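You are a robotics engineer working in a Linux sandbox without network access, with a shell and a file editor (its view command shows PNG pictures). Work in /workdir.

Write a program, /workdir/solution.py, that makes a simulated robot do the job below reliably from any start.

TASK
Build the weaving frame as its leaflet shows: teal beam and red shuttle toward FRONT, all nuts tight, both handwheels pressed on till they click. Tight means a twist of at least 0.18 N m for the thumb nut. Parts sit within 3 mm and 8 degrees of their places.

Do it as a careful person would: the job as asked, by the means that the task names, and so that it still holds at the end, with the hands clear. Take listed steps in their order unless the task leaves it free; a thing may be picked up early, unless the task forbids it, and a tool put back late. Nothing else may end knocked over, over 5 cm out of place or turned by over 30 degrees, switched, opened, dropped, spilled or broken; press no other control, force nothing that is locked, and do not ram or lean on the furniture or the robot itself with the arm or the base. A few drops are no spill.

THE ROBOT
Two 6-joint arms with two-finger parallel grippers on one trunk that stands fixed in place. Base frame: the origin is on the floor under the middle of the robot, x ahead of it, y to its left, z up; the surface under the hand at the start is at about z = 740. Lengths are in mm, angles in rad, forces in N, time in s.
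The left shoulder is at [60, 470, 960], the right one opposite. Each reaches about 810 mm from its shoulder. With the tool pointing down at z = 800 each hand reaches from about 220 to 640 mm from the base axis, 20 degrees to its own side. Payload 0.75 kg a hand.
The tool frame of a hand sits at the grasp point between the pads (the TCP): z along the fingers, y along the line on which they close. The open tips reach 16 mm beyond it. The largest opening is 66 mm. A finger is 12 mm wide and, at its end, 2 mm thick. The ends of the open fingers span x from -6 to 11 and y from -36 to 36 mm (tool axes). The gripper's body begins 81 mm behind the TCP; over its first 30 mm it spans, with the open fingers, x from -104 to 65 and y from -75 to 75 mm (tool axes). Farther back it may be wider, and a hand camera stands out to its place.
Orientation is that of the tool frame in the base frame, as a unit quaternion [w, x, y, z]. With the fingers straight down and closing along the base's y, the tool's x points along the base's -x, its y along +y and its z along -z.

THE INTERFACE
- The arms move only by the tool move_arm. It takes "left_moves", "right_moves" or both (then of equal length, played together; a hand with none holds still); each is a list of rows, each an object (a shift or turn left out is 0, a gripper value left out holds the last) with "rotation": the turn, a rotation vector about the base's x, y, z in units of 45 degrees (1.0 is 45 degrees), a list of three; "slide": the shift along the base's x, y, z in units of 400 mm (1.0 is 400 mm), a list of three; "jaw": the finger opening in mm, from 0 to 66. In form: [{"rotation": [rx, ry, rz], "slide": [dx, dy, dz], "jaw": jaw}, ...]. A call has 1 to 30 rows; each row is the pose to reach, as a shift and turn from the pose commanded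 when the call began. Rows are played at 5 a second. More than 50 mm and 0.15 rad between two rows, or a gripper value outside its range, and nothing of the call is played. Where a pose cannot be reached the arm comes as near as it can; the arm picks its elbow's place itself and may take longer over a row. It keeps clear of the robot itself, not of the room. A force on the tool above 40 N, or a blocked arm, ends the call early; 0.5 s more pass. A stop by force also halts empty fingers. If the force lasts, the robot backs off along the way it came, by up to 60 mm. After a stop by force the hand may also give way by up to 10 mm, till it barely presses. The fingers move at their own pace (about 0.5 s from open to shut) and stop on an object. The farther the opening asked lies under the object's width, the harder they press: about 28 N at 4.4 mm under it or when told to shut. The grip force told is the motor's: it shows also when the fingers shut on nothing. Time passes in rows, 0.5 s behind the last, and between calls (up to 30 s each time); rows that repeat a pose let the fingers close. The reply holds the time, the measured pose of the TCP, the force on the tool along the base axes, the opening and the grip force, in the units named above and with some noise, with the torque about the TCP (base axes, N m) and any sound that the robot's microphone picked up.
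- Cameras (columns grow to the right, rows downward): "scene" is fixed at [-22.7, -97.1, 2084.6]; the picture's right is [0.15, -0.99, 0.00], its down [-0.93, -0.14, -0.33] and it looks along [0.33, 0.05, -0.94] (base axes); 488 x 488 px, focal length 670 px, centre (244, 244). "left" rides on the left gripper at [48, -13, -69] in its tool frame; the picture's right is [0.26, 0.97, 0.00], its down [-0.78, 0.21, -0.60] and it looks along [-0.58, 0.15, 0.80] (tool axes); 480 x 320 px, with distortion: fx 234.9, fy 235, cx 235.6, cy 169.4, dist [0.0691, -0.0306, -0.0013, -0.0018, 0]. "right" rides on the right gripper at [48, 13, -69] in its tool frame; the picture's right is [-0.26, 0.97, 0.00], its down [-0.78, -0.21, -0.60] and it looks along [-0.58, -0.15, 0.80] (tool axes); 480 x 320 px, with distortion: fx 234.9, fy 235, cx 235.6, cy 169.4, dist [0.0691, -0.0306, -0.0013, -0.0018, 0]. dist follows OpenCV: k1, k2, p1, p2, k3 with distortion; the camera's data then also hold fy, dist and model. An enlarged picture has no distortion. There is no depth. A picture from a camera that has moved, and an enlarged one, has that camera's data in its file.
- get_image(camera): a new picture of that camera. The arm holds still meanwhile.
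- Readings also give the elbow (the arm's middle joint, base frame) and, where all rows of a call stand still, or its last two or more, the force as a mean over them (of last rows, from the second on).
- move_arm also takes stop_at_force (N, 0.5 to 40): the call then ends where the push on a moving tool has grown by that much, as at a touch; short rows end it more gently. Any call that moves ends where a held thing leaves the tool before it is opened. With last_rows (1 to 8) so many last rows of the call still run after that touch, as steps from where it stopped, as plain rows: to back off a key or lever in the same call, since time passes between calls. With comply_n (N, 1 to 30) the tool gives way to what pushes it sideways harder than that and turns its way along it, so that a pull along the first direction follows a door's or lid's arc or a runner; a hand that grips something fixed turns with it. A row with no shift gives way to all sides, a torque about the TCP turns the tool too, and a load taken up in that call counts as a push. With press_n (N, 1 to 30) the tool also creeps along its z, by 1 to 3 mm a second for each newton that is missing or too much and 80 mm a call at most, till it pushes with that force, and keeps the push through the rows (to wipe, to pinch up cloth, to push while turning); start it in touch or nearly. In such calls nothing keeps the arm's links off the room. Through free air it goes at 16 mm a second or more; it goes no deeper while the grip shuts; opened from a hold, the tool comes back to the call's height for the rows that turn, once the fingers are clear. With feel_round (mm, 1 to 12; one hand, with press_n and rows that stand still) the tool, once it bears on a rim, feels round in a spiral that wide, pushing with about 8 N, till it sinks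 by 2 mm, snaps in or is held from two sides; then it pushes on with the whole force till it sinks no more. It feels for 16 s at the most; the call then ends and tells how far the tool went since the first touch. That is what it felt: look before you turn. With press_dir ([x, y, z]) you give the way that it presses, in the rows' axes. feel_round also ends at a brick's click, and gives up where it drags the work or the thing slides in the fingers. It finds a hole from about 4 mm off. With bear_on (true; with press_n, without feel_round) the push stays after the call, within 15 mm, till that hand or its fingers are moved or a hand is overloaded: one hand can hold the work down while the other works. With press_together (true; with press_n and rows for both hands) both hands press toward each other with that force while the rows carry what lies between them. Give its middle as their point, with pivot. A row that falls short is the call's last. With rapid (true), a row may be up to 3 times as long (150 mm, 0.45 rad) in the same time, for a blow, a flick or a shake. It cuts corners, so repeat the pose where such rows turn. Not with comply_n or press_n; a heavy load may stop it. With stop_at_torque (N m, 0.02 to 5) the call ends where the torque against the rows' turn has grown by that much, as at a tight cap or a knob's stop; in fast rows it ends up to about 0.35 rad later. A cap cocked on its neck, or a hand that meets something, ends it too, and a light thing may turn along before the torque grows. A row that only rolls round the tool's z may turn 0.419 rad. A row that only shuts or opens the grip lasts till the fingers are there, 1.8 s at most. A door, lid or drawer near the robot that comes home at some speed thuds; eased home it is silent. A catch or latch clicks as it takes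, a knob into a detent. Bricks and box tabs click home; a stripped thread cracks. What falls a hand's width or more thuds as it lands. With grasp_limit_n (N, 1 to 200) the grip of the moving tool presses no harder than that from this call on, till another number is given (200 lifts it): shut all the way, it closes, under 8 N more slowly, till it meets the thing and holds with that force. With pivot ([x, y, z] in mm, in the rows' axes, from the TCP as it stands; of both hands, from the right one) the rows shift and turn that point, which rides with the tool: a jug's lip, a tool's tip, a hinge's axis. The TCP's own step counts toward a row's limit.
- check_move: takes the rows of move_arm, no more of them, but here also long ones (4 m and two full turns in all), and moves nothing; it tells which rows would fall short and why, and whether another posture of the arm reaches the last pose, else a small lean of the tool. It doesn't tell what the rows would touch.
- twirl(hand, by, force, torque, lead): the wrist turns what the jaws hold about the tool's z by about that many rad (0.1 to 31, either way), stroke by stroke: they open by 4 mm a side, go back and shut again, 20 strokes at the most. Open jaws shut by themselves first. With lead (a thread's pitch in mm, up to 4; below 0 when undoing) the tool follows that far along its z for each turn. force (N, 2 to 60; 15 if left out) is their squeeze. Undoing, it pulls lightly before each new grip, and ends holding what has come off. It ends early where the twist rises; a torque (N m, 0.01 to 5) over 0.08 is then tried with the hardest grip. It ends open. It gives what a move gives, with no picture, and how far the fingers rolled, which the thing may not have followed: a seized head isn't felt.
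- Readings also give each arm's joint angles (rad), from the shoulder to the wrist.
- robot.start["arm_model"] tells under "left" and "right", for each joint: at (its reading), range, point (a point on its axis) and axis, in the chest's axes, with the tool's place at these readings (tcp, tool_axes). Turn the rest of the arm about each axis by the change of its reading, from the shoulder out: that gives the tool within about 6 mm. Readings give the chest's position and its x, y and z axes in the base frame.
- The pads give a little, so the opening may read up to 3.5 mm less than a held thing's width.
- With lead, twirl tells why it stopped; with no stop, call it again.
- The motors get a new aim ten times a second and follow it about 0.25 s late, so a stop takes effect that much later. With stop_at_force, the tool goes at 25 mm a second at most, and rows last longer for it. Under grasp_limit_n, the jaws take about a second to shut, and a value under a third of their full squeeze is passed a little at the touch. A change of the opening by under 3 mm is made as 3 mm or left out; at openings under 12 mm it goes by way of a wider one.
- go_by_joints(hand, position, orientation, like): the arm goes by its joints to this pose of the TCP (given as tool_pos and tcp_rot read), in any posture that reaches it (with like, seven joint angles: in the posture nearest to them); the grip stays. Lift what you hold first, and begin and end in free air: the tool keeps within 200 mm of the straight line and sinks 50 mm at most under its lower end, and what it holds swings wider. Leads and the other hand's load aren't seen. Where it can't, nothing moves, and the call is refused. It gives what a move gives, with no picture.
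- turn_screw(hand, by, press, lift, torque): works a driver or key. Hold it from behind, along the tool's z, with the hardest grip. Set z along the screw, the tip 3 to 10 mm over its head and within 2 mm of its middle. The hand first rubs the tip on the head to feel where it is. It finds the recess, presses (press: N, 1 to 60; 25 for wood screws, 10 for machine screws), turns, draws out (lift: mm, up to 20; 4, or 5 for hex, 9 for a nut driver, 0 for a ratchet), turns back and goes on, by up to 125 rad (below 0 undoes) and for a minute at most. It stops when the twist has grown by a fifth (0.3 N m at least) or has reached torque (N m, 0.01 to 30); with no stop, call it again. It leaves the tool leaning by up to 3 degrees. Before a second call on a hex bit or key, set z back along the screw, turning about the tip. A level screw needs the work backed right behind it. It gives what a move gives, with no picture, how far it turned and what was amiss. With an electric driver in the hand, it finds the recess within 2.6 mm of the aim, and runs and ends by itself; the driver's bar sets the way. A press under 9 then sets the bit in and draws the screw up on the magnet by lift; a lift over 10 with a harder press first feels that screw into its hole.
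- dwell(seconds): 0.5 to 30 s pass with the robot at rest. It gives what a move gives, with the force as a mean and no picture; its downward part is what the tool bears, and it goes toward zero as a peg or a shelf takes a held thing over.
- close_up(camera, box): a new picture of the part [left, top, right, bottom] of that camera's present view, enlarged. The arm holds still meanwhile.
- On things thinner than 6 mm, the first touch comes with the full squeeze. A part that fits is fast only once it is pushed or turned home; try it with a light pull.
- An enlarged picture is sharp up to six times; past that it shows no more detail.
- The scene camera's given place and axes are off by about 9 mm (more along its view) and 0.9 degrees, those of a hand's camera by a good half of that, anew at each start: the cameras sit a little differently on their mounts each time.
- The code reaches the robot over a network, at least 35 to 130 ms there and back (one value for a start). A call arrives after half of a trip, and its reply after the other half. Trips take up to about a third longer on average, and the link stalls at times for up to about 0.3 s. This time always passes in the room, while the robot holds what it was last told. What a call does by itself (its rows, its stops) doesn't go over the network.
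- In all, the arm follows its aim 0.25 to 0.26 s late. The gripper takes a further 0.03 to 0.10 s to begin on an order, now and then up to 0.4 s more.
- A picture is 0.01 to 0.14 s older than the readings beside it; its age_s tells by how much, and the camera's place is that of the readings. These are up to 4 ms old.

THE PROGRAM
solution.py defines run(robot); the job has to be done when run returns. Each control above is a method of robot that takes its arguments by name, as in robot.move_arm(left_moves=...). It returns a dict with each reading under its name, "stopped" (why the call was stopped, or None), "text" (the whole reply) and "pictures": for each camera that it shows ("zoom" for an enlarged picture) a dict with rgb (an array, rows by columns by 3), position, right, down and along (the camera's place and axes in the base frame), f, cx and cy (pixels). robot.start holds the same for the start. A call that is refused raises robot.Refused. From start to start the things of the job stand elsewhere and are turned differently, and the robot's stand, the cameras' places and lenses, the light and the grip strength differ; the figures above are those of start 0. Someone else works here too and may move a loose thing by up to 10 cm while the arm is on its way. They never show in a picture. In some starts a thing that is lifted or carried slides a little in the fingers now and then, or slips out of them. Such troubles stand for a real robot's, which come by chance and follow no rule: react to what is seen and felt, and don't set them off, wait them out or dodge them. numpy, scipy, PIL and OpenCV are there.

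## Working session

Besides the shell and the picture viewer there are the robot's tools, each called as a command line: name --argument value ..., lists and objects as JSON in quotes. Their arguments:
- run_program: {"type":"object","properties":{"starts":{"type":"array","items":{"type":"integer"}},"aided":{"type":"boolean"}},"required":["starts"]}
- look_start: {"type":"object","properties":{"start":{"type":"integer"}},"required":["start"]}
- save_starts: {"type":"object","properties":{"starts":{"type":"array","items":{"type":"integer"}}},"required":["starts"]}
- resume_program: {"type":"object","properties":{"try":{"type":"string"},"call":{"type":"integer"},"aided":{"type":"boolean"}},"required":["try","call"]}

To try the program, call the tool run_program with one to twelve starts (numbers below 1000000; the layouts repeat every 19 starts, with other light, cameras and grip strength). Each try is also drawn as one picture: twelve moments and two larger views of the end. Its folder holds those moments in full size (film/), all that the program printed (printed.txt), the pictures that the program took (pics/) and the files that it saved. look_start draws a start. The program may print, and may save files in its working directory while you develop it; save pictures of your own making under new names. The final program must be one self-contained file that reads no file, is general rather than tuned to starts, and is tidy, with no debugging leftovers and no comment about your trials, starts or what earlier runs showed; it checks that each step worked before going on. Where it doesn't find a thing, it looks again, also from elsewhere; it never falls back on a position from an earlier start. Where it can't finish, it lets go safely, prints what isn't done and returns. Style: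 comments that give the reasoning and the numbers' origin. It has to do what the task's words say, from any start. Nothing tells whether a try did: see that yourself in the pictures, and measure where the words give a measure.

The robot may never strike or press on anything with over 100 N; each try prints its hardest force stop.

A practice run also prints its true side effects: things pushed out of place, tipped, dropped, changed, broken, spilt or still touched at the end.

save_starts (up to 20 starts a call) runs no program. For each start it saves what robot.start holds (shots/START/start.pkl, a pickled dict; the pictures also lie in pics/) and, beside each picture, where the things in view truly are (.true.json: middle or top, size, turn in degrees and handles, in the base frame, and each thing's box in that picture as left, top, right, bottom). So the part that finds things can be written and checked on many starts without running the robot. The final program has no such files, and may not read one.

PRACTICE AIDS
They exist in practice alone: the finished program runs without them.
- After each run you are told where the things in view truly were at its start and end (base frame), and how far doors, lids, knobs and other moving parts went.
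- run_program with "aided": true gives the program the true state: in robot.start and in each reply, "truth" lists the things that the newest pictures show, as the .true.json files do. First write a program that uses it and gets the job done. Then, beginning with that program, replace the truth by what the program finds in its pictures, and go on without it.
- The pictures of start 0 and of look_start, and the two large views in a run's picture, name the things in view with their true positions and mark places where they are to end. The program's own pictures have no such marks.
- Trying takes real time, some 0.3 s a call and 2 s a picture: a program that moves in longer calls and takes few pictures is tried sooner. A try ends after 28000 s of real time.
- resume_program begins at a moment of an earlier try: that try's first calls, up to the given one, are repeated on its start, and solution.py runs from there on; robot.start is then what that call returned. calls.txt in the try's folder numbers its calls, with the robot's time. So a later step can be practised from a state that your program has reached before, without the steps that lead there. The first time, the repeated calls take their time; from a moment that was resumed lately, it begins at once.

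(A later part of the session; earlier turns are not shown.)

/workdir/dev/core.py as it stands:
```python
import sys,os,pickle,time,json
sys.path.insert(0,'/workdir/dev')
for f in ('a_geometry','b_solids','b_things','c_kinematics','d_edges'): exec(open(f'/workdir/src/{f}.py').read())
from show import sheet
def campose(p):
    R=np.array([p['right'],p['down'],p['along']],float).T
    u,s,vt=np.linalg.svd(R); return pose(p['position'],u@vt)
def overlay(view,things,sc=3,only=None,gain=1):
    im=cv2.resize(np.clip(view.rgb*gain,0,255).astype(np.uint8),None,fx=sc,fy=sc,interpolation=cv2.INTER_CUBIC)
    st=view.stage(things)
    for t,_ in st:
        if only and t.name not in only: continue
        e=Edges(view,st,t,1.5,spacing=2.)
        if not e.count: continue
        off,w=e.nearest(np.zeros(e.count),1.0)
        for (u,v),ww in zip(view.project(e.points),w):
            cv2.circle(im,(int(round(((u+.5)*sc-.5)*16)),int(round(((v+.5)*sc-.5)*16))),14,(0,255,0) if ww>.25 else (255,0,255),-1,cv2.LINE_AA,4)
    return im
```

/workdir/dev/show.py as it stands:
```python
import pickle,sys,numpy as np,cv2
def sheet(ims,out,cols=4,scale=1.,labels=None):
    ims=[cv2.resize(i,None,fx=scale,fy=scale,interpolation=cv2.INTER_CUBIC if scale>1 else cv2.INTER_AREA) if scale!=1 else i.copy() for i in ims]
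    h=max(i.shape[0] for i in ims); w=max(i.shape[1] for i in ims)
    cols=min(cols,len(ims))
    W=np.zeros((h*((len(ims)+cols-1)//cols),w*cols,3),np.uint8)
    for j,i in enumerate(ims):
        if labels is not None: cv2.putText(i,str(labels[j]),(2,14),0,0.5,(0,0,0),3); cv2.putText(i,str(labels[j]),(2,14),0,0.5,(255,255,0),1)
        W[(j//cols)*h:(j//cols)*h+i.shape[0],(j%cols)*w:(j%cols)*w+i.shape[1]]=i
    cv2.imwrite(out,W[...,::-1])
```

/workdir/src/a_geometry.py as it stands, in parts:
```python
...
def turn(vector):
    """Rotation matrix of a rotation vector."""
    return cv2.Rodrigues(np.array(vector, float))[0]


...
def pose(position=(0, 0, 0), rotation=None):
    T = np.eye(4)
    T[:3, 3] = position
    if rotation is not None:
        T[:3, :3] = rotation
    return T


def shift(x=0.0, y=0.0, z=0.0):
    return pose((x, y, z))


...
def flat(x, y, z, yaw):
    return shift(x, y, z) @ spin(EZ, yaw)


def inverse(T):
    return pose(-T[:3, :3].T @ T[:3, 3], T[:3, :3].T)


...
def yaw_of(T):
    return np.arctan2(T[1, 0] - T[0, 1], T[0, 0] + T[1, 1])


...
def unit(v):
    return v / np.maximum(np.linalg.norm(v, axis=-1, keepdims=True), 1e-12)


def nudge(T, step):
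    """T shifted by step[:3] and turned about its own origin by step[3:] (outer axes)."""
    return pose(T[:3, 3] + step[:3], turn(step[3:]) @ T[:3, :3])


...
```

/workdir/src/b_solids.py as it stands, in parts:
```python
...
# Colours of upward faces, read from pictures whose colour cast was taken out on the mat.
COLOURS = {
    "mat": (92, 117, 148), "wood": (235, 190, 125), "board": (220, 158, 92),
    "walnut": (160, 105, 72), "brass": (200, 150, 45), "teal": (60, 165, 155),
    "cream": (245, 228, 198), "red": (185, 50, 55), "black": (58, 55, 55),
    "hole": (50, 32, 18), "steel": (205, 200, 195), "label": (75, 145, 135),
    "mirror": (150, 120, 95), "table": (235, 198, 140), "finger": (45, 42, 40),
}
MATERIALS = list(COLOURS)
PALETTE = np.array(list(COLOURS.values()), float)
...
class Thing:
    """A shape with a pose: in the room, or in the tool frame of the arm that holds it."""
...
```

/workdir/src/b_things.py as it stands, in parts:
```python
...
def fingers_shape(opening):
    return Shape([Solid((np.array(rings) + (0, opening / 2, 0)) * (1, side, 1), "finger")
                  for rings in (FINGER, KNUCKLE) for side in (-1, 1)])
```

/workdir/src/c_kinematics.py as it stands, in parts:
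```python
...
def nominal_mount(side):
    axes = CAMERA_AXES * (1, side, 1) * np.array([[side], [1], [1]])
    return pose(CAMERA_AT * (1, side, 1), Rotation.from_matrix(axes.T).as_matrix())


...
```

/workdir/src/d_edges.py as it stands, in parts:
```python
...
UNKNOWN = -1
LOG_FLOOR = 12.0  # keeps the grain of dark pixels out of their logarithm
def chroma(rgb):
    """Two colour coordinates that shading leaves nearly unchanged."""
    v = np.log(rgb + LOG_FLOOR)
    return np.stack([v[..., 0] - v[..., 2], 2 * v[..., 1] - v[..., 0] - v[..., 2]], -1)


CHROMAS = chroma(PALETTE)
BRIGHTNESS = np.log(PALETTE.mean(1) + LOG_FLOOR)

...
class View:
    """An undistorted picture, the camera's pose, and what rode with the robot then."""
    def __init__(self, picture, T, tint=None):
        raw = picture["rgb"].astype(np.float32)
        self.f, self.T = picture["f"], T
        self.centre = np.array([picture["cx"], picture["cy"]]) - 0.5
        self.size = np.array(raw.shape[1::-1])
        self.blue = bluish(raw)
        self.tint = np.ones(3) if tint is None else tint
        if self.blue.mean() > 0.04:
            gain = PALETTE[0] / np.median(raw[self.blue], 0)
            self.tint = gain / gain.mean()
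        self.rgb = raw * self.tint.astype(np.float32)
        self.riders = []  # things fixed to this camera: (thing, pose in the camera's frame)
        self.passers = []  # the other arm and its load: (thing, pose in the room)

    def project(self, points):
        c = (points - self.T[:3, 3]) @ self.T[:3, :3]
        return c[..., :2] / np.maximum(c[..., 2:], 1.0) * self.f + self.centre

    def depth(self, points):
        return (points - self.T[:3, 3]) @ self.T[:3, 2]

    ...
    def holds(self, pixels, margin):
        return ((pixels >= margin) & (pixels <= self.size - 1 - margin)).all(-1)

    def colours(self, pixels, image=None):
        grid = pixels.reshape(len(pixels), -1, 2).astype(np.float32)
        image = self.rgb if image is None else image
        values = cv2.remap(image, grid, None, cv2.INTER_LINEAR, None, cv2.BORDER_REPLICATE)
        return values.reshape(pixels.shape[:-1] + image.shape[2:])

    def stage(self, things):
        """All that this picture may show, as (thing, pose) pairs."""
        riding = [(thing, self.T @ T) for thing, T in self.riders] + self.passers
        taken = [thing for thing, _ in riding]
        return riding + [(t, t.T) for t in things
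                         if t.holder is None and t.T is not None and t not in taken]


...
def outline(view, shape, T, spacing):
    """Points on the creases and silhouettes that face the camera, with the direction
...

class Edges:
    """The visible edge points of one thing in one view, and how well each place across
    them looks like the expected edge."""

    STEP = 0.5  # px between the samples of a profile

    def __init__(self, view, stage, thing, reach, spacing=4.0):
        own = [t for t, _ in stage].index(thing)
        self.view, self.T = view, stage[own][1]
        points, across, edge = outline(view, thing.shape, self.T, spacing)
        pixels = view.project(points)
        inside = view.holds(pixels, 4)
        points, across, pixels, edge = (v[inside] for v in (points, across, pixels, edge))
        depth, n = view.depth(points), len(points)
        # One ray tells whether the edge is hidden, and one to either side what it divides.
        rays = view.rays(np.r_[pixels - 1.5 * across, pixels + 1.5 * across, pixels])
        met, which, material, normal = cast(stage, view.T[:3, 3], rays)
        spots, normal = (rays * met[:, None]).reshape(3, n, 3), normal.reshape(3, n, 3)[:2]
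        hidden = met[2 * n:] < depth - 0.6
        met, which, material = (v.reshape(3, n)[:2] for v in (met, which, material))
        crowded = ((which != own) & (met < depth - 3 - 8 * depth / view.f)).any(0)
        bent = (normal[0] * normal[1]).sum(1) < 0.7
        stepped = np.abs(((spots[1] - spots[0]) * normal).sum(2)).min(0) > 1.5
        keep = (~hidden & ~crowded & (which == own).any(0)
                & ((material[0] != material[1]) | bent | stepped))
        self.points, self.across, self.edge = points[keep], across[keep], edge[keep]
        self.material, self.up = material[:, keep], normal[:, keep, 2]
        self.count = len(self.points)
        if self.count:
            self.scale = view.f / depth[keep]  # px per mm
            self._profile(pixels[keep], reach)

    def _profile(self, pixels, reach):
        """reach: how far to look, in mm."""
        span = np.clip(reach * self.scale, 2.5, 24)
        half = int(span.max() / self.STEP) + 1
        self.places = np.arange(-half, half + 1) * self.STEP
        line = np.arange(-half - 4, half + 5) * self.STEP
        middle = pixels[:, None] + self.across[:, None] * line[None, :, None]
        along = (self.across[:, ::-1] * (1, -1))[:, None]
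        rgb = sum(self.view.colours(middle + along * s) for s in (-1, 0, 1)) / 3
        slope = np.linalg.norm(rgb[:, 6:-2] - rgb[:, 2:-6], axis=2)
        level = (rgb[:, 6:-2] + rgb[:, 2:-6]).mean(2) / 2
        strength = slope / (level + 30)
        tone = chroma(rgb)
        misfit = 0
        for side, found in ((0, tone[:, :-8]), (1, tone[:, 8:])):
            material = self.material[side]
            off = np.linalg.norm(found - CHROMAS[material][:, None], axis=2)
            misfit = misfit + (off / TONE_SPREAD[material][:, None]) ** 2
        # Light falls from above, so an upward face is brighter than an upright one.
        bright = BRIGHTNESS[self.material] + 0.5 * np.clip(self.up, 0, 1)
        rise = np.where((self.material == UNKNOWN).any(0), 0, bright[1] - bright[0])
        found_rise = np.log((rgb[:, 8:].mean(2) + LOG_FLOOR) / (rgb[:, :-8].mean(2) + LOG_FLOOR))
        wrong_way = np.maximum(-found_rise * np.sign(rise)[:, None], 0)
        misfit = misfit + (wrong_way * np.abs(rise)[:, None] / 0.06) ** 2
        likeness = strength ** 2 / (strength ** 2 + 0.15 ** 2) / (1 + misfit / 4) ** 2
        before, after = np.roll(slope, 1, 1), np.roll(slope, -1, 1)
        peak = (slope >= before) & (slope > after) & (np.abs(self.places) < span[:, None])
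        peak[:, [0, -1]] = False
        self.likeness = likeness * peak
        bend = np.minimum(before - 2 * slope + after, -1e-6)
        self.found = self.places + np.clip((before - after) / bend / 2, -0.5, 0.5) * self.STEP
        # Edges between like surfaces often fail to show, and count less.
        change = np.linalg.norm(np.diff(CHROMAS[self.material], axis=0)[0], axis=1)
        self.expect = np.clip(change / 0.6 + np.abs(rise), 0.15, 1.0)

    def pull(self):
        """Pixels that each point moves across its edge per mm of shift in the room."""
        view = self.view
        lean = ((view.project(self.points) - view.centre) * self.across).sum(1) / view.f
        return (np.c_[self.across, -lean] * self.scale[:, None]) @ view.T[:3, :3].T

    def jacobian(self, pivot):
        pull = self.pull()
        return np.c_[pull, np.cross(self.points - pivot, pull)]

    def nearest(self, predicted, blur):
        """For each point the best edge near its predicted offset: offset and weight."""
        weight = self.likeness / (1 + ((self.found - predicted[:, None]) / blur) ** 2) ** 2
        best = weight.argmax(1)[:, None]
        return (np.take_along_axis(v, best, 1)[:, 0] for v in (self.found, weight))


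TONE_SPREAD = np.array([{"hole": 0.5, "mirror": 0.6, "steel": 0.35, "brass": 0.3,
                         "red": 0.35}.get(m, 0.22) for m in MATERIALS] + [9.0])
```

```bash
cd /workdir; python - <<'EOF'
s=open('src/b_solids.py').read()
a=s.index('COLOURS = {'); b=s.index('MATERIALS =')
s=s[:a]+'''COLOURS = {
    "mat": (92, 117, 148), "wood": (212, 180, 130), "board": (204, 161, 111),
    "walnut": (152, 112, 84), "brass": (175, 139, 62), "teal": (73, 158, 161),
    "cream": (235, 235, 218), "red": (147, 55, 57), "black": (66, 65, 63),
    "hole": (44, 34, 27), "steel": (200, 200, 200), "label": (98, 158, 158),
    "mirror": (125, 110, 90), "table": (204, 176, 130), "finger": (50, 48, 45),
}
'''+s[b:]
open('src/b_solids.py','w').write(s)
s=open('src/d_edges.py').read()
s=s.replace('''    return np.stack([v[..., 0] - v[..., 2], 2 * v[..., 1] - v[..., 0] - v[..., 2]], -1)''','''    return v @ np.array([[1, -1.5], [0, 3], [-1, -1.5]], v.dtype)''')
s=s[:s.index('\n\nTONE_SPREAD = ')]
s=s.replace('''BRIGHTNESS =''','''# How far a material's chroma may stray; the last entry is for an unknown background.
TONE_SPREAD = np.array([{"hole": 0.5, "mirror": 0.5, "brass": 0.25, "red": 0.35, "teal": 0.3,
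                         "label": 0.25}.get(m, 0.16) for m in MATERIALS] + [9.0])
BRIGHTNESS =''')
s=s.replace('''        misfit = 0
''','''        change = np.linalg.norm(np.diff(CHROMAS[self.material], axis=0)[0], axis=1)
        misfit = 0
''')
s=s.replace('''(off / TONE_SPREAD[material][:, None]) ** 2''','''(off / (TONE_SPREAD[material] + 0.15 * change)[:, None]) ** 2''')
s=s.replace('''        change = np.linalg.norm(np.diff(CHROMAS[self.material], axis=0)[0], axis=1)
        self.expect = np.clip(change / 0.6 + np.abs(rise), 0.15, 1.0)''','''        self.expect = np.clip(change / 0.6 + np.abs(rise), 0.15, 1.0)
        self.expect[(self.material == MATERIALS.index("mirror")).any(0)] *= 0.6''')
s=s.replace('''        self.riders = []  # things fixed to this camera: (thing, pose in the camera's frame)
        self.passers = []  # the other arm and its load: (thing, pose in the room)
''','''        self.riders = []  # the hands and their loads at that moment, as (thing, pose)
''')
s=s.replace('''        riding = [(thing, self.T @ T) for thing, T in self.riders] + self.passers
        taken = [thing for thing, _ in riding]
        return riding + [(t, t.T) for t in things
                         if t.holder is None and t.T is not None and t not in taken]''','''        taken = [thing for thing, _ in self.riders]
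        return self.riders + [(t, t.T) for t in things if t.holder is None and t not in taken]''')
# split the common part of edges and grid lines
a=s.index('    def pull(self):')
common=s[a:]; s=s[:a].rstrip()+'\n'
s=s.replace('class Edges:\n','''class Marks:
    """Points on lines of known shape, each with the places across its line where the
    picture shows such a line (found, in px) and how much they look like it (likeness)."""

    STEP = 0.5  # px between the samples of a profile

    def _peaks(self, signal, span):
        """Keeps the signal's maxima that lie within the span, to a fraction of a step."""
        places = (np.arange(signal.shape[1]) - signal.shape[1] // 2) * self.STEP
        before, after = np.roll(signal, 1, 1), np.roll(signal, -1, 1)
        peak = (signal >= before) & (signal > after) & (np.abs(places) < span[:, None])
        peak[:, [0, -1]] = False
        bend = np.minimum(before - 2 * signal + after, -1e-6)
        self.found = places + np.clip((before - after) / bend / 2, -0.5, 0.5) * self.STEP
        self.likeness = self.likeness * peak

'''+common.rstrip()+'''


class Edges(Marks):
''')
s=s.replace('''    STEP = 0.5  # px between the samples of a profile

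    def __init__(self, view, stage''','''    def __init__(self, view, stage''')
s=s.replace('''        self.places = np.arange(-half, half + 1) * self.STEP
''','')
a=s.index("        likeness = strength ** 2"); b=s.index("        # Edges between like")
s=s[:a]+'''        self.likeness = strength ** 2 / (strength ** 2 + 0.15 ** 2) / (1 + misfit / 4) ** 2
        self._peaks(slope, span)
'''+s[b:]
s+='''

def settle(rows, prior_step, prior_doubt, reach, step=None):
    """The step that brings marks onto what the pictures show, and its covariance.
    rows: (marks, jacobian) pairs. Far edges are let go as the estimate firms up."""
    prior = np.linalg.inv(prior_doubt)
    step = np.zeros(len(prior)) if step is None else step
    for share in (0.5, 0.35, 0.25, 0.15, 0.1):
        information, push = prior.copy(), prior @ prior_step
        for marks, slopes in rows:
            blur = np.maximum(share * reach * marks.scale, 0.6)
            found, weight = marks.nearest(slopes @ step, blur[:, None])
            # Neighbouring points share their errors, so each counts as 0.7 px and 0.3 mm.
            weight = weight * marks.expect / (0.7 ** 2 + (0.3 * marks.scale) ** 2)
            information += (slopes.T * weight) @ slopes
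            push += slopes.T @ (weight * found)
        step = np.linalg.solve(information, push)
    return step, np.linalg.inv(information)


def agreement(rows, step):
    """The share of the expected edges that the pictures show, and how many were expected."""
    seen = expected = 0.0
    for marks, slopes in rows:
        _, weight = marks.nearest(slopes @ step, np.maximum(0.6 * marks.scale, 1.3)[:, None])
        seen += np.minimum(weight / 0.4, 1) @ marks.expect
        expected += marks.expect.sum()
    return seen / max(expected, 1e-6), expected


def sweep(rows, steps, blur):
    """Tries all these steps and returns the one that lays most marks on likely edges."""
    score = np.zeros(len(steps))
    for marks, slopes in rows:
        some = np.arange(0, marks.count, 1 + marks.count // 150)
        width = max(blur * np.median(marks.scale) / marks.STEP, 1.5)
        spread = cv2.dilate(marks.likeness[some].astype(np.float32), np.ones((1, int(width) | 1)))
        spread = np.pad(cv2.GaussianBlur(spread, (4 * int(width) + 1, 1), width / 2), ((0, 0), (1, 1)))
        places = np.rint(slopes[some] @ steps.T / marks.STEP).astype(int) + spread.shape[1] // 2
        hits = np.take_along_axis(spread, np.clip(places, 0, spread.shape[1] - 1), 1)
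        score += marks.expect[some] @ hits * marks.count / len(some)
    return steps[score.argmax()]


def fit(group, views, things, spread, reaches, poses=None, search=None):
    """Shifts and turns a group of things, as one, onto their edges in the views.

    spread: the covariance of the first thing's pose beforehand. search: steps to try out
    first. Returns the new poses, their covariance, the agreement and the edge count."""
    poses = [thing.world for thing in group] if poses is None else poses
    start = poses[0]
    others = [[(t, T) for t, T in view.stage(things) if t not in group] for view in views]
    for round_, reach in enumerate(reaches):
        rows = []
        for view, rest in zip(views, others):
            stage = rest + list(zip(group, poses))
            for thing in group:
                edges = Edges(view, stage, thing, reach, 3.0 if reach < 3 else 5.0)
                if edges.count:
                    rows.append((edges, edges.jacobian(poses[0][:3, 3])))
        step = None
        if search is not None and round_ == 0:
            step, reach = sweep(rows, search, 1.5), 3.0
        step, doubt = settle(rows, gap(poses[0], start), spread, reach, step)
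        motion = nudge(poses[0], step) @ inverse(poses[0])
        poses = [motion @ T for T in poses]
    return (poses, doubt) + agreement(rows, step)
'''
open('src/d_edges.py','w').write(s)
EOF
cat > src/e_locate.py <<'EOF'

# ======================================================================================
# Where the cameras are. The mat's printed grid (10 mm, every fifth line bold) gives a hand
# camera's true pose; the fingers in its picture give its seat on the gripper.
# ======================================================================================

def camera_pose(picture):
    axes = np.array([picture["right"], picture["down"], picture["along"]], float).T
    return pose(picture["position"], Rotation.from_matrix(axes).as_matrix())


def from_above(view, z, low, high, cell, image):
    """The image as it would lie on the level z: rows count x and columns y."""
    x, y = (np.arange(a, b, cell) for a, b in zip(low, high))
    points = np.stack(np.broadcast_arrays(x[:, None], y[None, :], z), -1)
    pixels = view.project(points)
    return view.colours(pixels, image), view.holds(pixels, 1) & (view.depth(points) > 1)


def on_level(view, pixels, z):
    rays = view.rays(pixels)
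    return view.T[:3, 3] + rays * (z - view.T[2, 3]) / np.minimum(rays[:, 2:], -1e-3)


def find_mat(picture, height):
    """The mat's rough pose in the robot's frame: the rectangle that holds most blue."""
    view = View(picture, camera_pose(picture))
    cell, low, high = 5.0, np.array([50.0, -750.0]), np.array([950.0, 750.0])
    blue, _ = from_above(view, height, low, high, cell, view.blue.astype(np.float32))
    grid = np.stack(np.meshgrid(*[np.arange(-90, 91) * cell] * 2, indexing="ij"), -1)
    best = (0, None)
    for yaw in np.arange(-40, 41, 2) * DEG:
        beyond = (np.abs(grid @ turn(EZ * yaw)[:2, :2]) - MAT_HALF).max(-1)
        kernel = np.where(beyond < 0, 1 + beyond.clip(-30) / 100, -1.0 * (beyond < 30))
        score = cv2.filter2D(blue, -1, kernel.astype(np.float32), borderType=cv2.BORDER_CONSTANT)
        x, y = low + np.array(np.unravel_index(score.argmax(), score.shape)) * cell
        best = max(best, (score.max(), flat(x, y, height, yaw)), key=lambda pair: pair[0])
    return best[1] if best[0] * cell ** 2 > 0.08 * 4 * MAT_HALF.prod() else None


def open_mat(view):
    """Pixels well inside the bare mat, its pale lines included."""
    closed = cv2.morphologyEx(view.blue.astype(np.uint8), cv2.MORPH_CLOSE, np.ones((3, 3)))
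    return cv2.erode(closed, np.ones((7, 7))) > 0


def paleness(view, blur):
    return cv2.GaussianBlur(np.log(view.rgb[..., :2].sum(2) + 10), (0, 0), blur)


class GridLines(Marks):
    """The middles of the grid's cell sides that a view shows."""

    def __init__(self, view, reach):
        x, y = np.meshgrid(*[np.arange(-half, half + 1, 10.0) for half in GRID_HALF])
        nodes = np.c_[x.ravel(), y.ravel(), 0 * x.ravel()]
        along = np.repeat([EX, EY], len(nodes), 0)
        points = np.r_[nodes, nodes] + 5 * along
        pixels = view.project(points)
        keep = ((points[:, :2] <= GRID_HALF).all(1) & (view.depth(points) > 20)
                & view.holds(pixels, 4))
        keep[keep] = open_mat(view)[tuple(pixels[keep, ::-1].T.astype(int))]
        points, along, pixels = points[keep], along[keep], pixels[keep]
        tangent = view.project(points + along) - pixels
        across = unit(tangent)[:, ::-1] * (1, -1)
        apart = np.abs(((view.project(points + along[:, [1, 0, 2]]) - pixels) * across).sum(1))
        keep = apart > 0.45  # lines under 4.5 px apart run together
        self.view, self.points, self.across = view, points[keep], across[keep]
        self.count = len(self.points)
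        if not self.count:
            return
        self.scale, self.expect = view.f / view.depth(self.points), np.ones(self.count)
        line = np.arange(-20, 21)[None, :, None] * self.STEP
        middle = pixels[keep, None] + self.across[:, None] * line
        pale = paleness(view, 0.6)
        profile = np.mean([view.colours(middle + tangent[keep, None] * s, pale)
                           for s in np.linspace(-3.6, 3.6, 7)], 0)
        ridge = profile[:, 4:-4] - (profile[:, :-8] + profile[:, 8:]) / 2
        self.likeness = np.clip(ridge / 0.04, 0, 1)
        self._peaks(ridge, np.maximum(min(reach, 4.5) * apart[keep], 1.2))


def trace_grid(view, spread):
    """Moves the view's camera onto the grid. Returns the pose's covariance if enough of
    the grid is seen and agrees, else None."""
    start = view.T
    for reach in (4.0, 2.5, 1.5):
        lines = GridLines(view, reach)
        if lines.count < 25:
            break
        slopes = -lines.jacobian(view.T[:3, 3])
        step, doubt = settle([(lines, slopes)], gap(view.T, start), spread, reach)
        view.T = nudge(view.T, step)
    else:
        found, weight = lines.nearest(slopes @ step, 2.0)
        clear = weight > 0.2
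        view.grid_miss = np.median(np.abs(found - slopes @ step)[clear] / lines.scale[clear]) if clear.any() else 9
        view.grid_share = clear.mean()
        if clear.mean() > 0.4 and view.grid_miss < 0.3:
            return doubt
    view.T = start
    return None


def guess_from_grid(view):
    """A camera pose from the grid alone, for a start that is up to 8 degrees and 25 mm
    off in height: the turn from where the two families of lines meet, the height and the
    place from their spacing and phase, and the mat's rim to count the bold lines by."""
    pale, inside = paleness(view, 1.0), open_mat(view)
    if inside.mean() < 0.03:
        return view.T
    xx, yy, xy = (cv2.Sobel(pale, -1, a, b) for a, b in ((2, 0), (0, 2), (1, 1)))
    ridge = np.hypot((xx - yy) / 2, xy) - (xx + yy) / 2
    a, b, c = (cv2.GaussianBlur(v * inside, (0, 0), 2.5)
               for v in (xx * xx + xy * xy, xy * (xx + yy), yy * yy + xy * xy))
    chosen = inside & (ridge > np.percentile(ridge[inside], 75))
    pixels = np.argwhere(chosen)[:, ::-1]
    angle = np.arctan2(2 * b, a - c)[chosen] / 2
    rays = view.rays(pixels)
    planes = np.cross(rays, view.rays(pixels + np.c_[-np.sin(angle), np.cos(angle)]))
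    steep = unit(rays)[:, 2] < -0.4
    runs_along = (np.abs(planes[:, 1]) < np.abs(planes[:, 0])).astype(int)[steep]
    rays, weight = rays[steep], np.minimum(ridge[chosen], np.percentile(ridge[chosen], 92))[steep]
    ways = [line_direction(rays[runs_along == k], weight[runs_along == k], k) for k in (0, 1)]
    righting = Rotation.from_matrix([ways[0], ways[1], np.cross(*ways)]).as_matrix()
    rays = rays @ righting.T
    slants = [(rays[:, k] / -rays[:, 2])[runs_along != k] for k in (0, 1)]
    weights = [weight[runs_along != k] for k in (0, 1)]
    heights = view.T[2, 3] + np.arange(-30, 30, 0.25)
    waves = [np.exp(0.2j * np.pi * heights[:, None] * s) @ w for s, w in zip(slants, weights)]
    best = np.argmax(np.abs(waves[0]) + np.abs(waves[1]))
    T = pose((0, 0, heights[best]), righting @ view.T[:3, :3])
    for k in (0, 1):
        phase = np.angle(waves[k][best]) * 5 / np.pi
        line = (heights[best] * slants[k] - phase) / 10
        on = np.abs(line - np.rint(line)) < 0.25
        fifth = np.rint(line[on]).astype(int) % 5
        boldness = np.bincount(fifth, weights[k][on] ** 2, 5) / (np.bincount(fifth, None, 5) + 1)
        place = GRID_HALF[k] - phase - 10 * boldness.argmax()
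        T[k, 3] = place + 50 * np.rint((view.T[k, 3] - place) / 50)
    return count_squares(view, T)


def line_direction(rays, weight, axis):
    """The direction near that axis about which the rays bunch into the fewest planes."""
    ahead, aside, down = rays[:, axis], rays[:, 1 - axis], -rays[:, 2]
    best = np.zeros(2)
    for span, step, width in ((0.15, 0.01, 0.006), (0.012, 0.002, 0.003)):
        trials, bins = np.arange(-span, span + 1e-9, step), int(3.2 / width)
        sharpness = []
        for swing in best[0] + trials:
            angle = np.arctan2(aside - swing * ahead, down - (best[1] + trials)[:, None] * ahead)
            slot = ((angle + 1.6) / width).astype(int) + bins * np.arange(len(trials))[:, None]
            counts = np.bincount(slot.ravel(), np.tile(weight, len(trials)), bins * len(trials))
            counts = counts.reshape(len(trials), bins)
            spikes = cv2.GaussianBlur(counts, (3, 1), 0) - cv2.blur(counts, (int(0.06 / width) | 1, 1))
            sharpness.append((spikes ** 2).sum(1))
        best = best + trials[list(np.unravel_index(np.argmax(sharpness), (len(trials),) * 2))]
    return unit(np.eye(3)[axis] + best[0] * np.eye(3)[1 - axis] - best[1] * EZ)


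def count_squares(view, T):
    """Shifts a camera pose by whole bold squares till the blue fills the mat's outline."""
    expected, view.T = view.T, T
    pixels = np.argwhere(np.ones(view.blue[::4, ::4].shape))[:, ::-1] * 4
    blue = view.blue[::4, ::4].ravel()
    spots = on_level(view, pixels, 0.0)[:, :2]
    near = np.linalg.norm(spots - T[:2, 3], axis=1) < 1.5 * T[2, 3]
    worth = np.where(blue, 1.0, -0.15)[near]
    view.T = expected

    def merit(move):
        inside = (np.abs(spots[near] + move) < MAT_HALF).all(1)
        return worth @ inside - np.sum((T[:2, 3] + move - expected[:2, 3]) ** 2) / 200

    move = max(itertools.product((-100, -50, 0, 50, 100), repeat=2), key=merit)
    return shift(*move) @ T


def find_mount(side, shots):
    """The camera's pose in the tool frame, from pictures of the empty fingers at several
    openings, and how well their outlines agree. shots: (picture, opening) pairs."""
    nominal = nominal_mount(side)
    views = [View(picture, nominal) for picture, _ in shots]
    hands = [Thing("fingers", fingers_shape(opening), pose()) for _, opening in shots]

    def rows_for(reach):
        rows = []
        for view, hand in zip(views, hands):
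            edges = Edges(view, [(hand, hand.T)], hand, reach)
            # Only the outlines of the fingers' straight ends are known exactly.
            edges.expect = 1.0 * ((edges.points[:, 2] > -20) & (edges.material == UNKNOWN).any(0))
            rows.append((edges, -edges.jacobian(view.T[:3, 3])))
        return rows

    # The fingers are the darkest thing in view: try all seats for the strongest contrast.
    moves = np.array(list(itertools.product(np.arange(-16, 17, 1.6), repeat=3)))
    contrast = np.zeros(len(moves))
    for view, (edges, _) in zip(views, rows_for(1.0)):
        some = np.flatnonzero(edges.expect)[::3]
        outward = edges.across[some] * np.where(edges.material[1, some] == UNKNOWN, 1, -1)[:, None]
        pixels = view.project(edges.points[some] - moves[:, None])
        light = np.log(cv2.GaussianBlur(view.rgb.max(2), (0, 0), 1.5) + LOG_FLOOR)
        rise = view.colours(pixels + 4 * outward, light) - view.colours(pixels - 4 * outward, light)
        contrast += np.clip(rise, -0.6, 0.6).sum(1)
    mount = pose(moves[contrast.argmax()]) @ nominal
    spread = np.diag([5.0 ** 2] * 3 + [0.008 ** 2] * 3)
    for reach in (2.5, 1.5, 0.8, 0.8):
        for view in views:
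            view.T = mount
        rows = rows_for(reach)
        step, _ = settle(rows, gap(mount, nominal), spread, reach)
        mount = nudge(mount, step)
    return mount, agreement(rows, step)[0]
EOF
cd dev; sed -i "s/'d_edges')/'d_edges','e_locate')/" core.py; cat > t11.py <<'EOF'
from core import *
np.set_printoptions(suppress=True,linewidth=200)
P=pickle.load(open('geo0.pkl','rb'))['pics']; TT=pickle.load(open('geo0_T.pkl','rb')); M=shift(-481,29,-749); K=np.array([1,1,1,1e3,1e3,1e3])
for side,idx in((1,(27,31,35)),(-1,(49,53,57)),(1,(27,)),(-1,(49,))):
    t=time.time(); m,a=find_mount(side,[(P[i],P[i]['read'][P[i]['cam']+'_width']) for i in idx]); print(np.round(gap(nominal_mount(side),m)*K,1),a,time.time()-t)
for s in range(19):
    d=pickle.load(open(f'/workdir/shots/{s}/start.pkl','rb')); t=time.time(); T=find_mat(d['pictures']['scene'],749)
    h=[t for c in('scene','right') for t in json.load(open(f'/workdir/shots/{s}/pics/000_{c}.true.json'))['things'] if t['name']=='heddle'][0]['centre']
    print(s,np.round(T[:2,3]-(np.array(h[:2])-(147,-246))),round(yaw_of(T)/DEG),round(time.time()-t,2),end=' | ')
print()
for i in TT:
    t=time.time(); v=View(P[i],shift(20,-30,0)@M@campose(P[i])); v.T=guess_from_grid(v); g=gap(v.T,M@TT[i][0]); ok=trace_grid(v,np.diag([10**2]*3+[.05**2]*3))
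    print(i,np.round(g*K,1),ok is not None and np.round(np.sqrt(np.diag(ok))*K,2),np.round(gap(v.T,M@TT[i][0])*K,1),round(v.grid_miss,2),round(v.grid_share,2),round(time.time()-t,2))
EOF
python t11.py
```

```text
[-1.   1.2  0.8  1.5 -8.2 -1.6] 0.9616565290538653 0.23494982719421387
[-4.9 -7.   3.8 -5.   0.4 -1.9] 0.9053581842076849 0.18817973136901855
[-1.1  1.1  0.8  0.5 -7.2 -2.2] 0.9615193961696468 0.05851888656616211
[-4.9 -6.7  3.7 -1.7  0.1 -0.5] 0.9104847851691172 0.06510424613952637
0 [-1.  9.] 0 0.23 | 1 [-11.  -6.] 0 0.23 | 2 [-16.  14.] 0 0.24 | 3 [-1. 19.] 0 0.23 | 4 [24. -6.] 0 0.23 | 5 [ -1. -26.] -2 0.23 | 6 [-1. 14.] 0 0.23 | 7 [-16.  14.] 0 0.23 | 8 [ -6. -11.] 0 0.23 | 9 [9. 1.] -2 0.23 | 10 [-1.  4.] 0 0.23 | 11 [-21.  24.] 0 0.22 | 12 [-6.  4.] 0 0.22 | 13 [19.  4.] 0 0.22 | 14 [14. -6.] 0 0.23 | 15 [ 4. 19.] 0 0.24 | 16 [34. -1.] 0 0.23 | 17 [  9. -26.] 0 0.24 | 18 [-26.   9.] 0 0.23 | 
0 [-0.2  0.  -0.3 -0.2 -1.7 -0.1] [0.26 0.38 0.2  1.55 1.28 0.55] [ 0.2 -0.1  0.1  0.3  0.6 -0. ] 0.13 0.97 0.2
3 [-0.8 -2.2 -0.9 10.9 -5.2 -0.4] [0.24 0.36 0.18 1.59 1.2  0.58] [-0.  -0.1 -0.1  0.5 -0.2 -0.2] 0.15 0.97 0.17
6 [ 1.1 -1.1  0.1  4.7  4.7  2.5] [0.43 0.53 0.28 2.41 2.29 1.01] [-0.  -0.1 -0.   0.4 -0.1  0.5] 0.11 0.99 0.11
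9 [ 0.1  0.   0.  -0.   1.1 -0.4] [0.67 0.56 0.32 2.98 3.86 1.24] [-0.4  0.1  0.  -0.4 -1.1  0.2] 0.15 1.0 0.13
12 [-1.1 -0.7  0.1  3.9 -5.   1.4] [0.31 0.54 0.26 3.32 1.69 0.9 ] [ 0.1  0.6  0.  -3.   0.9 -1. ] 0.15 0.98 0.15
15 [ -3.7  49.3   1.1   6.8 -12.1   4. ] False [ -3.7  49.3   1.1   6.8 -12.1   4. ] 0.35 0.64 0.16
18 [ 2.4 -0.1  0.   1.5  9.  -1.7] [0.37 0.33 0.24 1.8  1.29 0.69] [ 0.  -0.1 -0.1  0.2  0.   0.1] 0.16 0.96 0.13
21 [-53.8  49.1  -0.9   1.5 -15.8   3.8] [0.43 0.37 0.27 1.56 1.86 0.8 ] [-49.7  50.1  -0.   -0.2   1.3  -0.2] 0.15 0.95 0.14
24 [-98.7  48.9   0.3   3.1   5.4   1.4] [0.59 0.28 0.23 0.97 2.59 0.53] [-99.8  50.1   0.   -0.3   0.7   0.3] 0.13 0.97 0.14
41 [ 0.6  2.   0.3 -6.3  2.1 -0.1] [0.51 0.48 0.25 1.44 1.83 0.55] [ 0.4 -0.1  0.   0.3  1.3  0. ] 0.18 0.96 0.16
42 [-0.3 -0.7 -0.9  3.  -1.4  0.5] [1.1  1.14 0.92 4.27 3.79 1.14] [-0.  -0.3 -0.3  1.3 -0.2  0. ] 0.17 0.95 0.1
43 [ 4.4 -5.7  0.6 23.5 17.8 -4.1] [1.38 0.82 0.72 3.34 6.33 1.37] [-0.  -0.4  0.3  1.7 -0.7 -0.7] 0.12 0.99 0.12
44 [ -6.6   0.8  -2.2  -2.5 -26.9  -2.2] [0.74 2.08 0.52 9.29 3.   0.86] [-0.1 -1.1 -0.4  5.  -0.7 -0. ] 0.14 1.0 0.11
45 [ 0.5  1.  -0.3 -3.6  1.2 -1.6] [0.6  0.54 0.61 2.06 3.03 1.01] [ 0.2  0.   0.2 -0.   0.8 -0.1] 0.13 0.96 0.11
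46 [ 1.7  0.3  0.7 -0.3  7.  -3. ] [0.27 0.29 0.18 1.05 1.22 0.54] [ 0.1 -0.   0.   0.1  0.2 -0.1] 0.14 0.96 0.15
63 [ 0.3 -0.5 -0.   2.1  0.9  0.8] [0.19 0.31 0.15 1.31 1.06 0.52] [ 0.2 -0.2  0.   0.6  0.7  0.3] 0.15 0.96 0.23
66 [-1.3 50.5  0.2 -2.4 -6.7 -1.4] [0.35 0.27 0.34 1.51 1.85 0.55] [ 0.  49.9 -0.2  0.9 -0.2  0.1] 0.13 0.94 0.15
69 [ -4.5  50.1  -2.3   3.2 -27.3  -4.9] [0.46 0.27 0.49 1.91 2.95 0.55] [-0.2 49.9 -0.2  0.5 -1.7  0.1] 0.18 0.95 0.12
72 [-0.1 -0.6 -0.4  3.  -1.1 -0.7] [0.3  0.46 0.25 1.93 1.51 0.7 ] [ 0.1 -0.2 -0.1  0.7  0.2  0.4] 0.16 0.93 0.15
75 [ 17.5  16.3  22.9   0.4 119.4 -45.2] False [ 17.5  16.3  22.9   0.4 119.4 -45.2] 0.47 0.39 0.08
78 [ 0.6 -2.1 -0.1  9.5  2.7  1.2] [0.23 0.38 0.17 1.65 1.15 0.56] [ 0.1 -0.1  0.   0.5  0.4 -0.1] 0.15 0.97 0.16
81 [ -2.8  -2.8  -1.6  11.8 -14.1   0.2] [0.59 0.47 0.3  1.94 2.91 0.87] [ 0.1 -0.1  0.1 -0.1  0.9  0.6] 0.17 0.97 0.13
84 [ 7.6  0.2  2.8 -2.6 37.2  8.1] [1.37 0.63 0.4  2.65 6.6  1.02] [ 0.1  0.   0.1 -0.3  0.9  0.1] 0.17 0.96 0.11
87 [ 0.3  0.1 -0.2 -0.3  1.4  0.5] [0.3  0.19 0.19 0.98 1.22 0.44] [-0.2 -0.1 -0.2  0.6 -0.7 -0.1] 0.19 0.93 0.18
90 [ 0.2  0.2  0.2 -1.6  2.3  0.2] [0.38 0.26 0.27 1.21 1.51 0.58] [-0.1  0.  -0.   0.  -0.4 -0. ] 0.17 0.9 0.13
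93 [-1.1 -0.2 -0.6  1.2 -5.4 -0.8] [0.36 0.51 0.28 2.3  1.94 0.73] [-0.   0.3  0.  -1.2  0.1 -0.1] 0.12 0.95 0.16
96 [-1.   1.1 -0.3 -4.9 -3.8  1.3] [0.55 0.58 0.34 2.95 2.19 1.18] [-0.4  0.2 -0.2 -1.  -1.5  0.5] 0.16 0.94 0.12
99 [ 0.8 -1.5  0.3  6.8  4.2 -0.7] [0.5  0.71 0.41 3.34 1.85 0.94] [-0.1 -0.  -0.   0.1 -0.3  0.1] 0.17 0.92 0.12
102 [13.  -5.6  3.3 18.4 48.2  1.8] [0.43 0.45 0.22 1.39 1.55 0.49] [ 0.6 -0.2  0.2  0.5  1.9  0.2] 0.17 0.94 0.17
103 [-0.1 -0.3 -0.8  1.8 -2.3 -0.6] [0.6  0.54 0.56 1.83 3.04 1.18] [ 0.1 -0.2 -0.1  0.4  0.   0.5] 0.14 0.94 0.12
```

```bash
cd /workdir/dev; cat > t12.py <<'EOF'
from core import *
ims=[]
for s in range(0,19):
    d=pickle.load(open(f'/workdir/shots/{s}/start.pkl','rb')); p=d['pictures']['scene']
    h=[t for c in('scene','right') for t in json.load(open(f'/workdir/shots/{s}/pics/000_{c}.true.json'))['things'] if t['name']=='heddle'][0]['centre']
    T=find_mat(p,749); v=View(p,inverse(T)@campose(p))
    im,ok=from_above(v,-9,(-260,-520),(520,640),2.5,p['rgb']); im=np.ascontiguousarray(im[::-1,::-1])
    for x in (200,300): cv2.line(im,(0,int((520-x)/2.5)),(999,int((520-x)/2.5)),(255,0,0),1)
    for y in (-250,250,400): cv2.line(im,(int((640-y)/2.5),0),(int((640-y)/2.5),999),(255,0,0),1)
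    ims.append(im); print(s,np.round(v.T[:3,3]),end=' ')
sheet(ims[:16],'/workdir/pics/a.png',4,1,list(range(19)))
EOF
python t12.py
```

```text
0 [-503.  -77. 1336.] 1 [-370. -177. 1359.] 2 [-397. -243. 1338.] 3 [-234. -146. 1035.] 4 [-343.  136. 1026.] 5 [-560. 1006.  806.] 6 [-518.  248. 1310.] 7 [-233.  308.  978.] 8 [-440.  196. 1363.] 9 [-418.  981.  872.] 10 [-434.  301. 1333.] 11 [-352.  692. 1168.] 12 [-361.  -65. 1376.] 13 [-519.  234. 1313.] 14 [-514.   56. 1337.] 15 [-258.  -52. 1057.] 16 [-398. -100. 1372.] 17 [-410.  347. 1359.] 18 [-392.  178. 1360.] 
```

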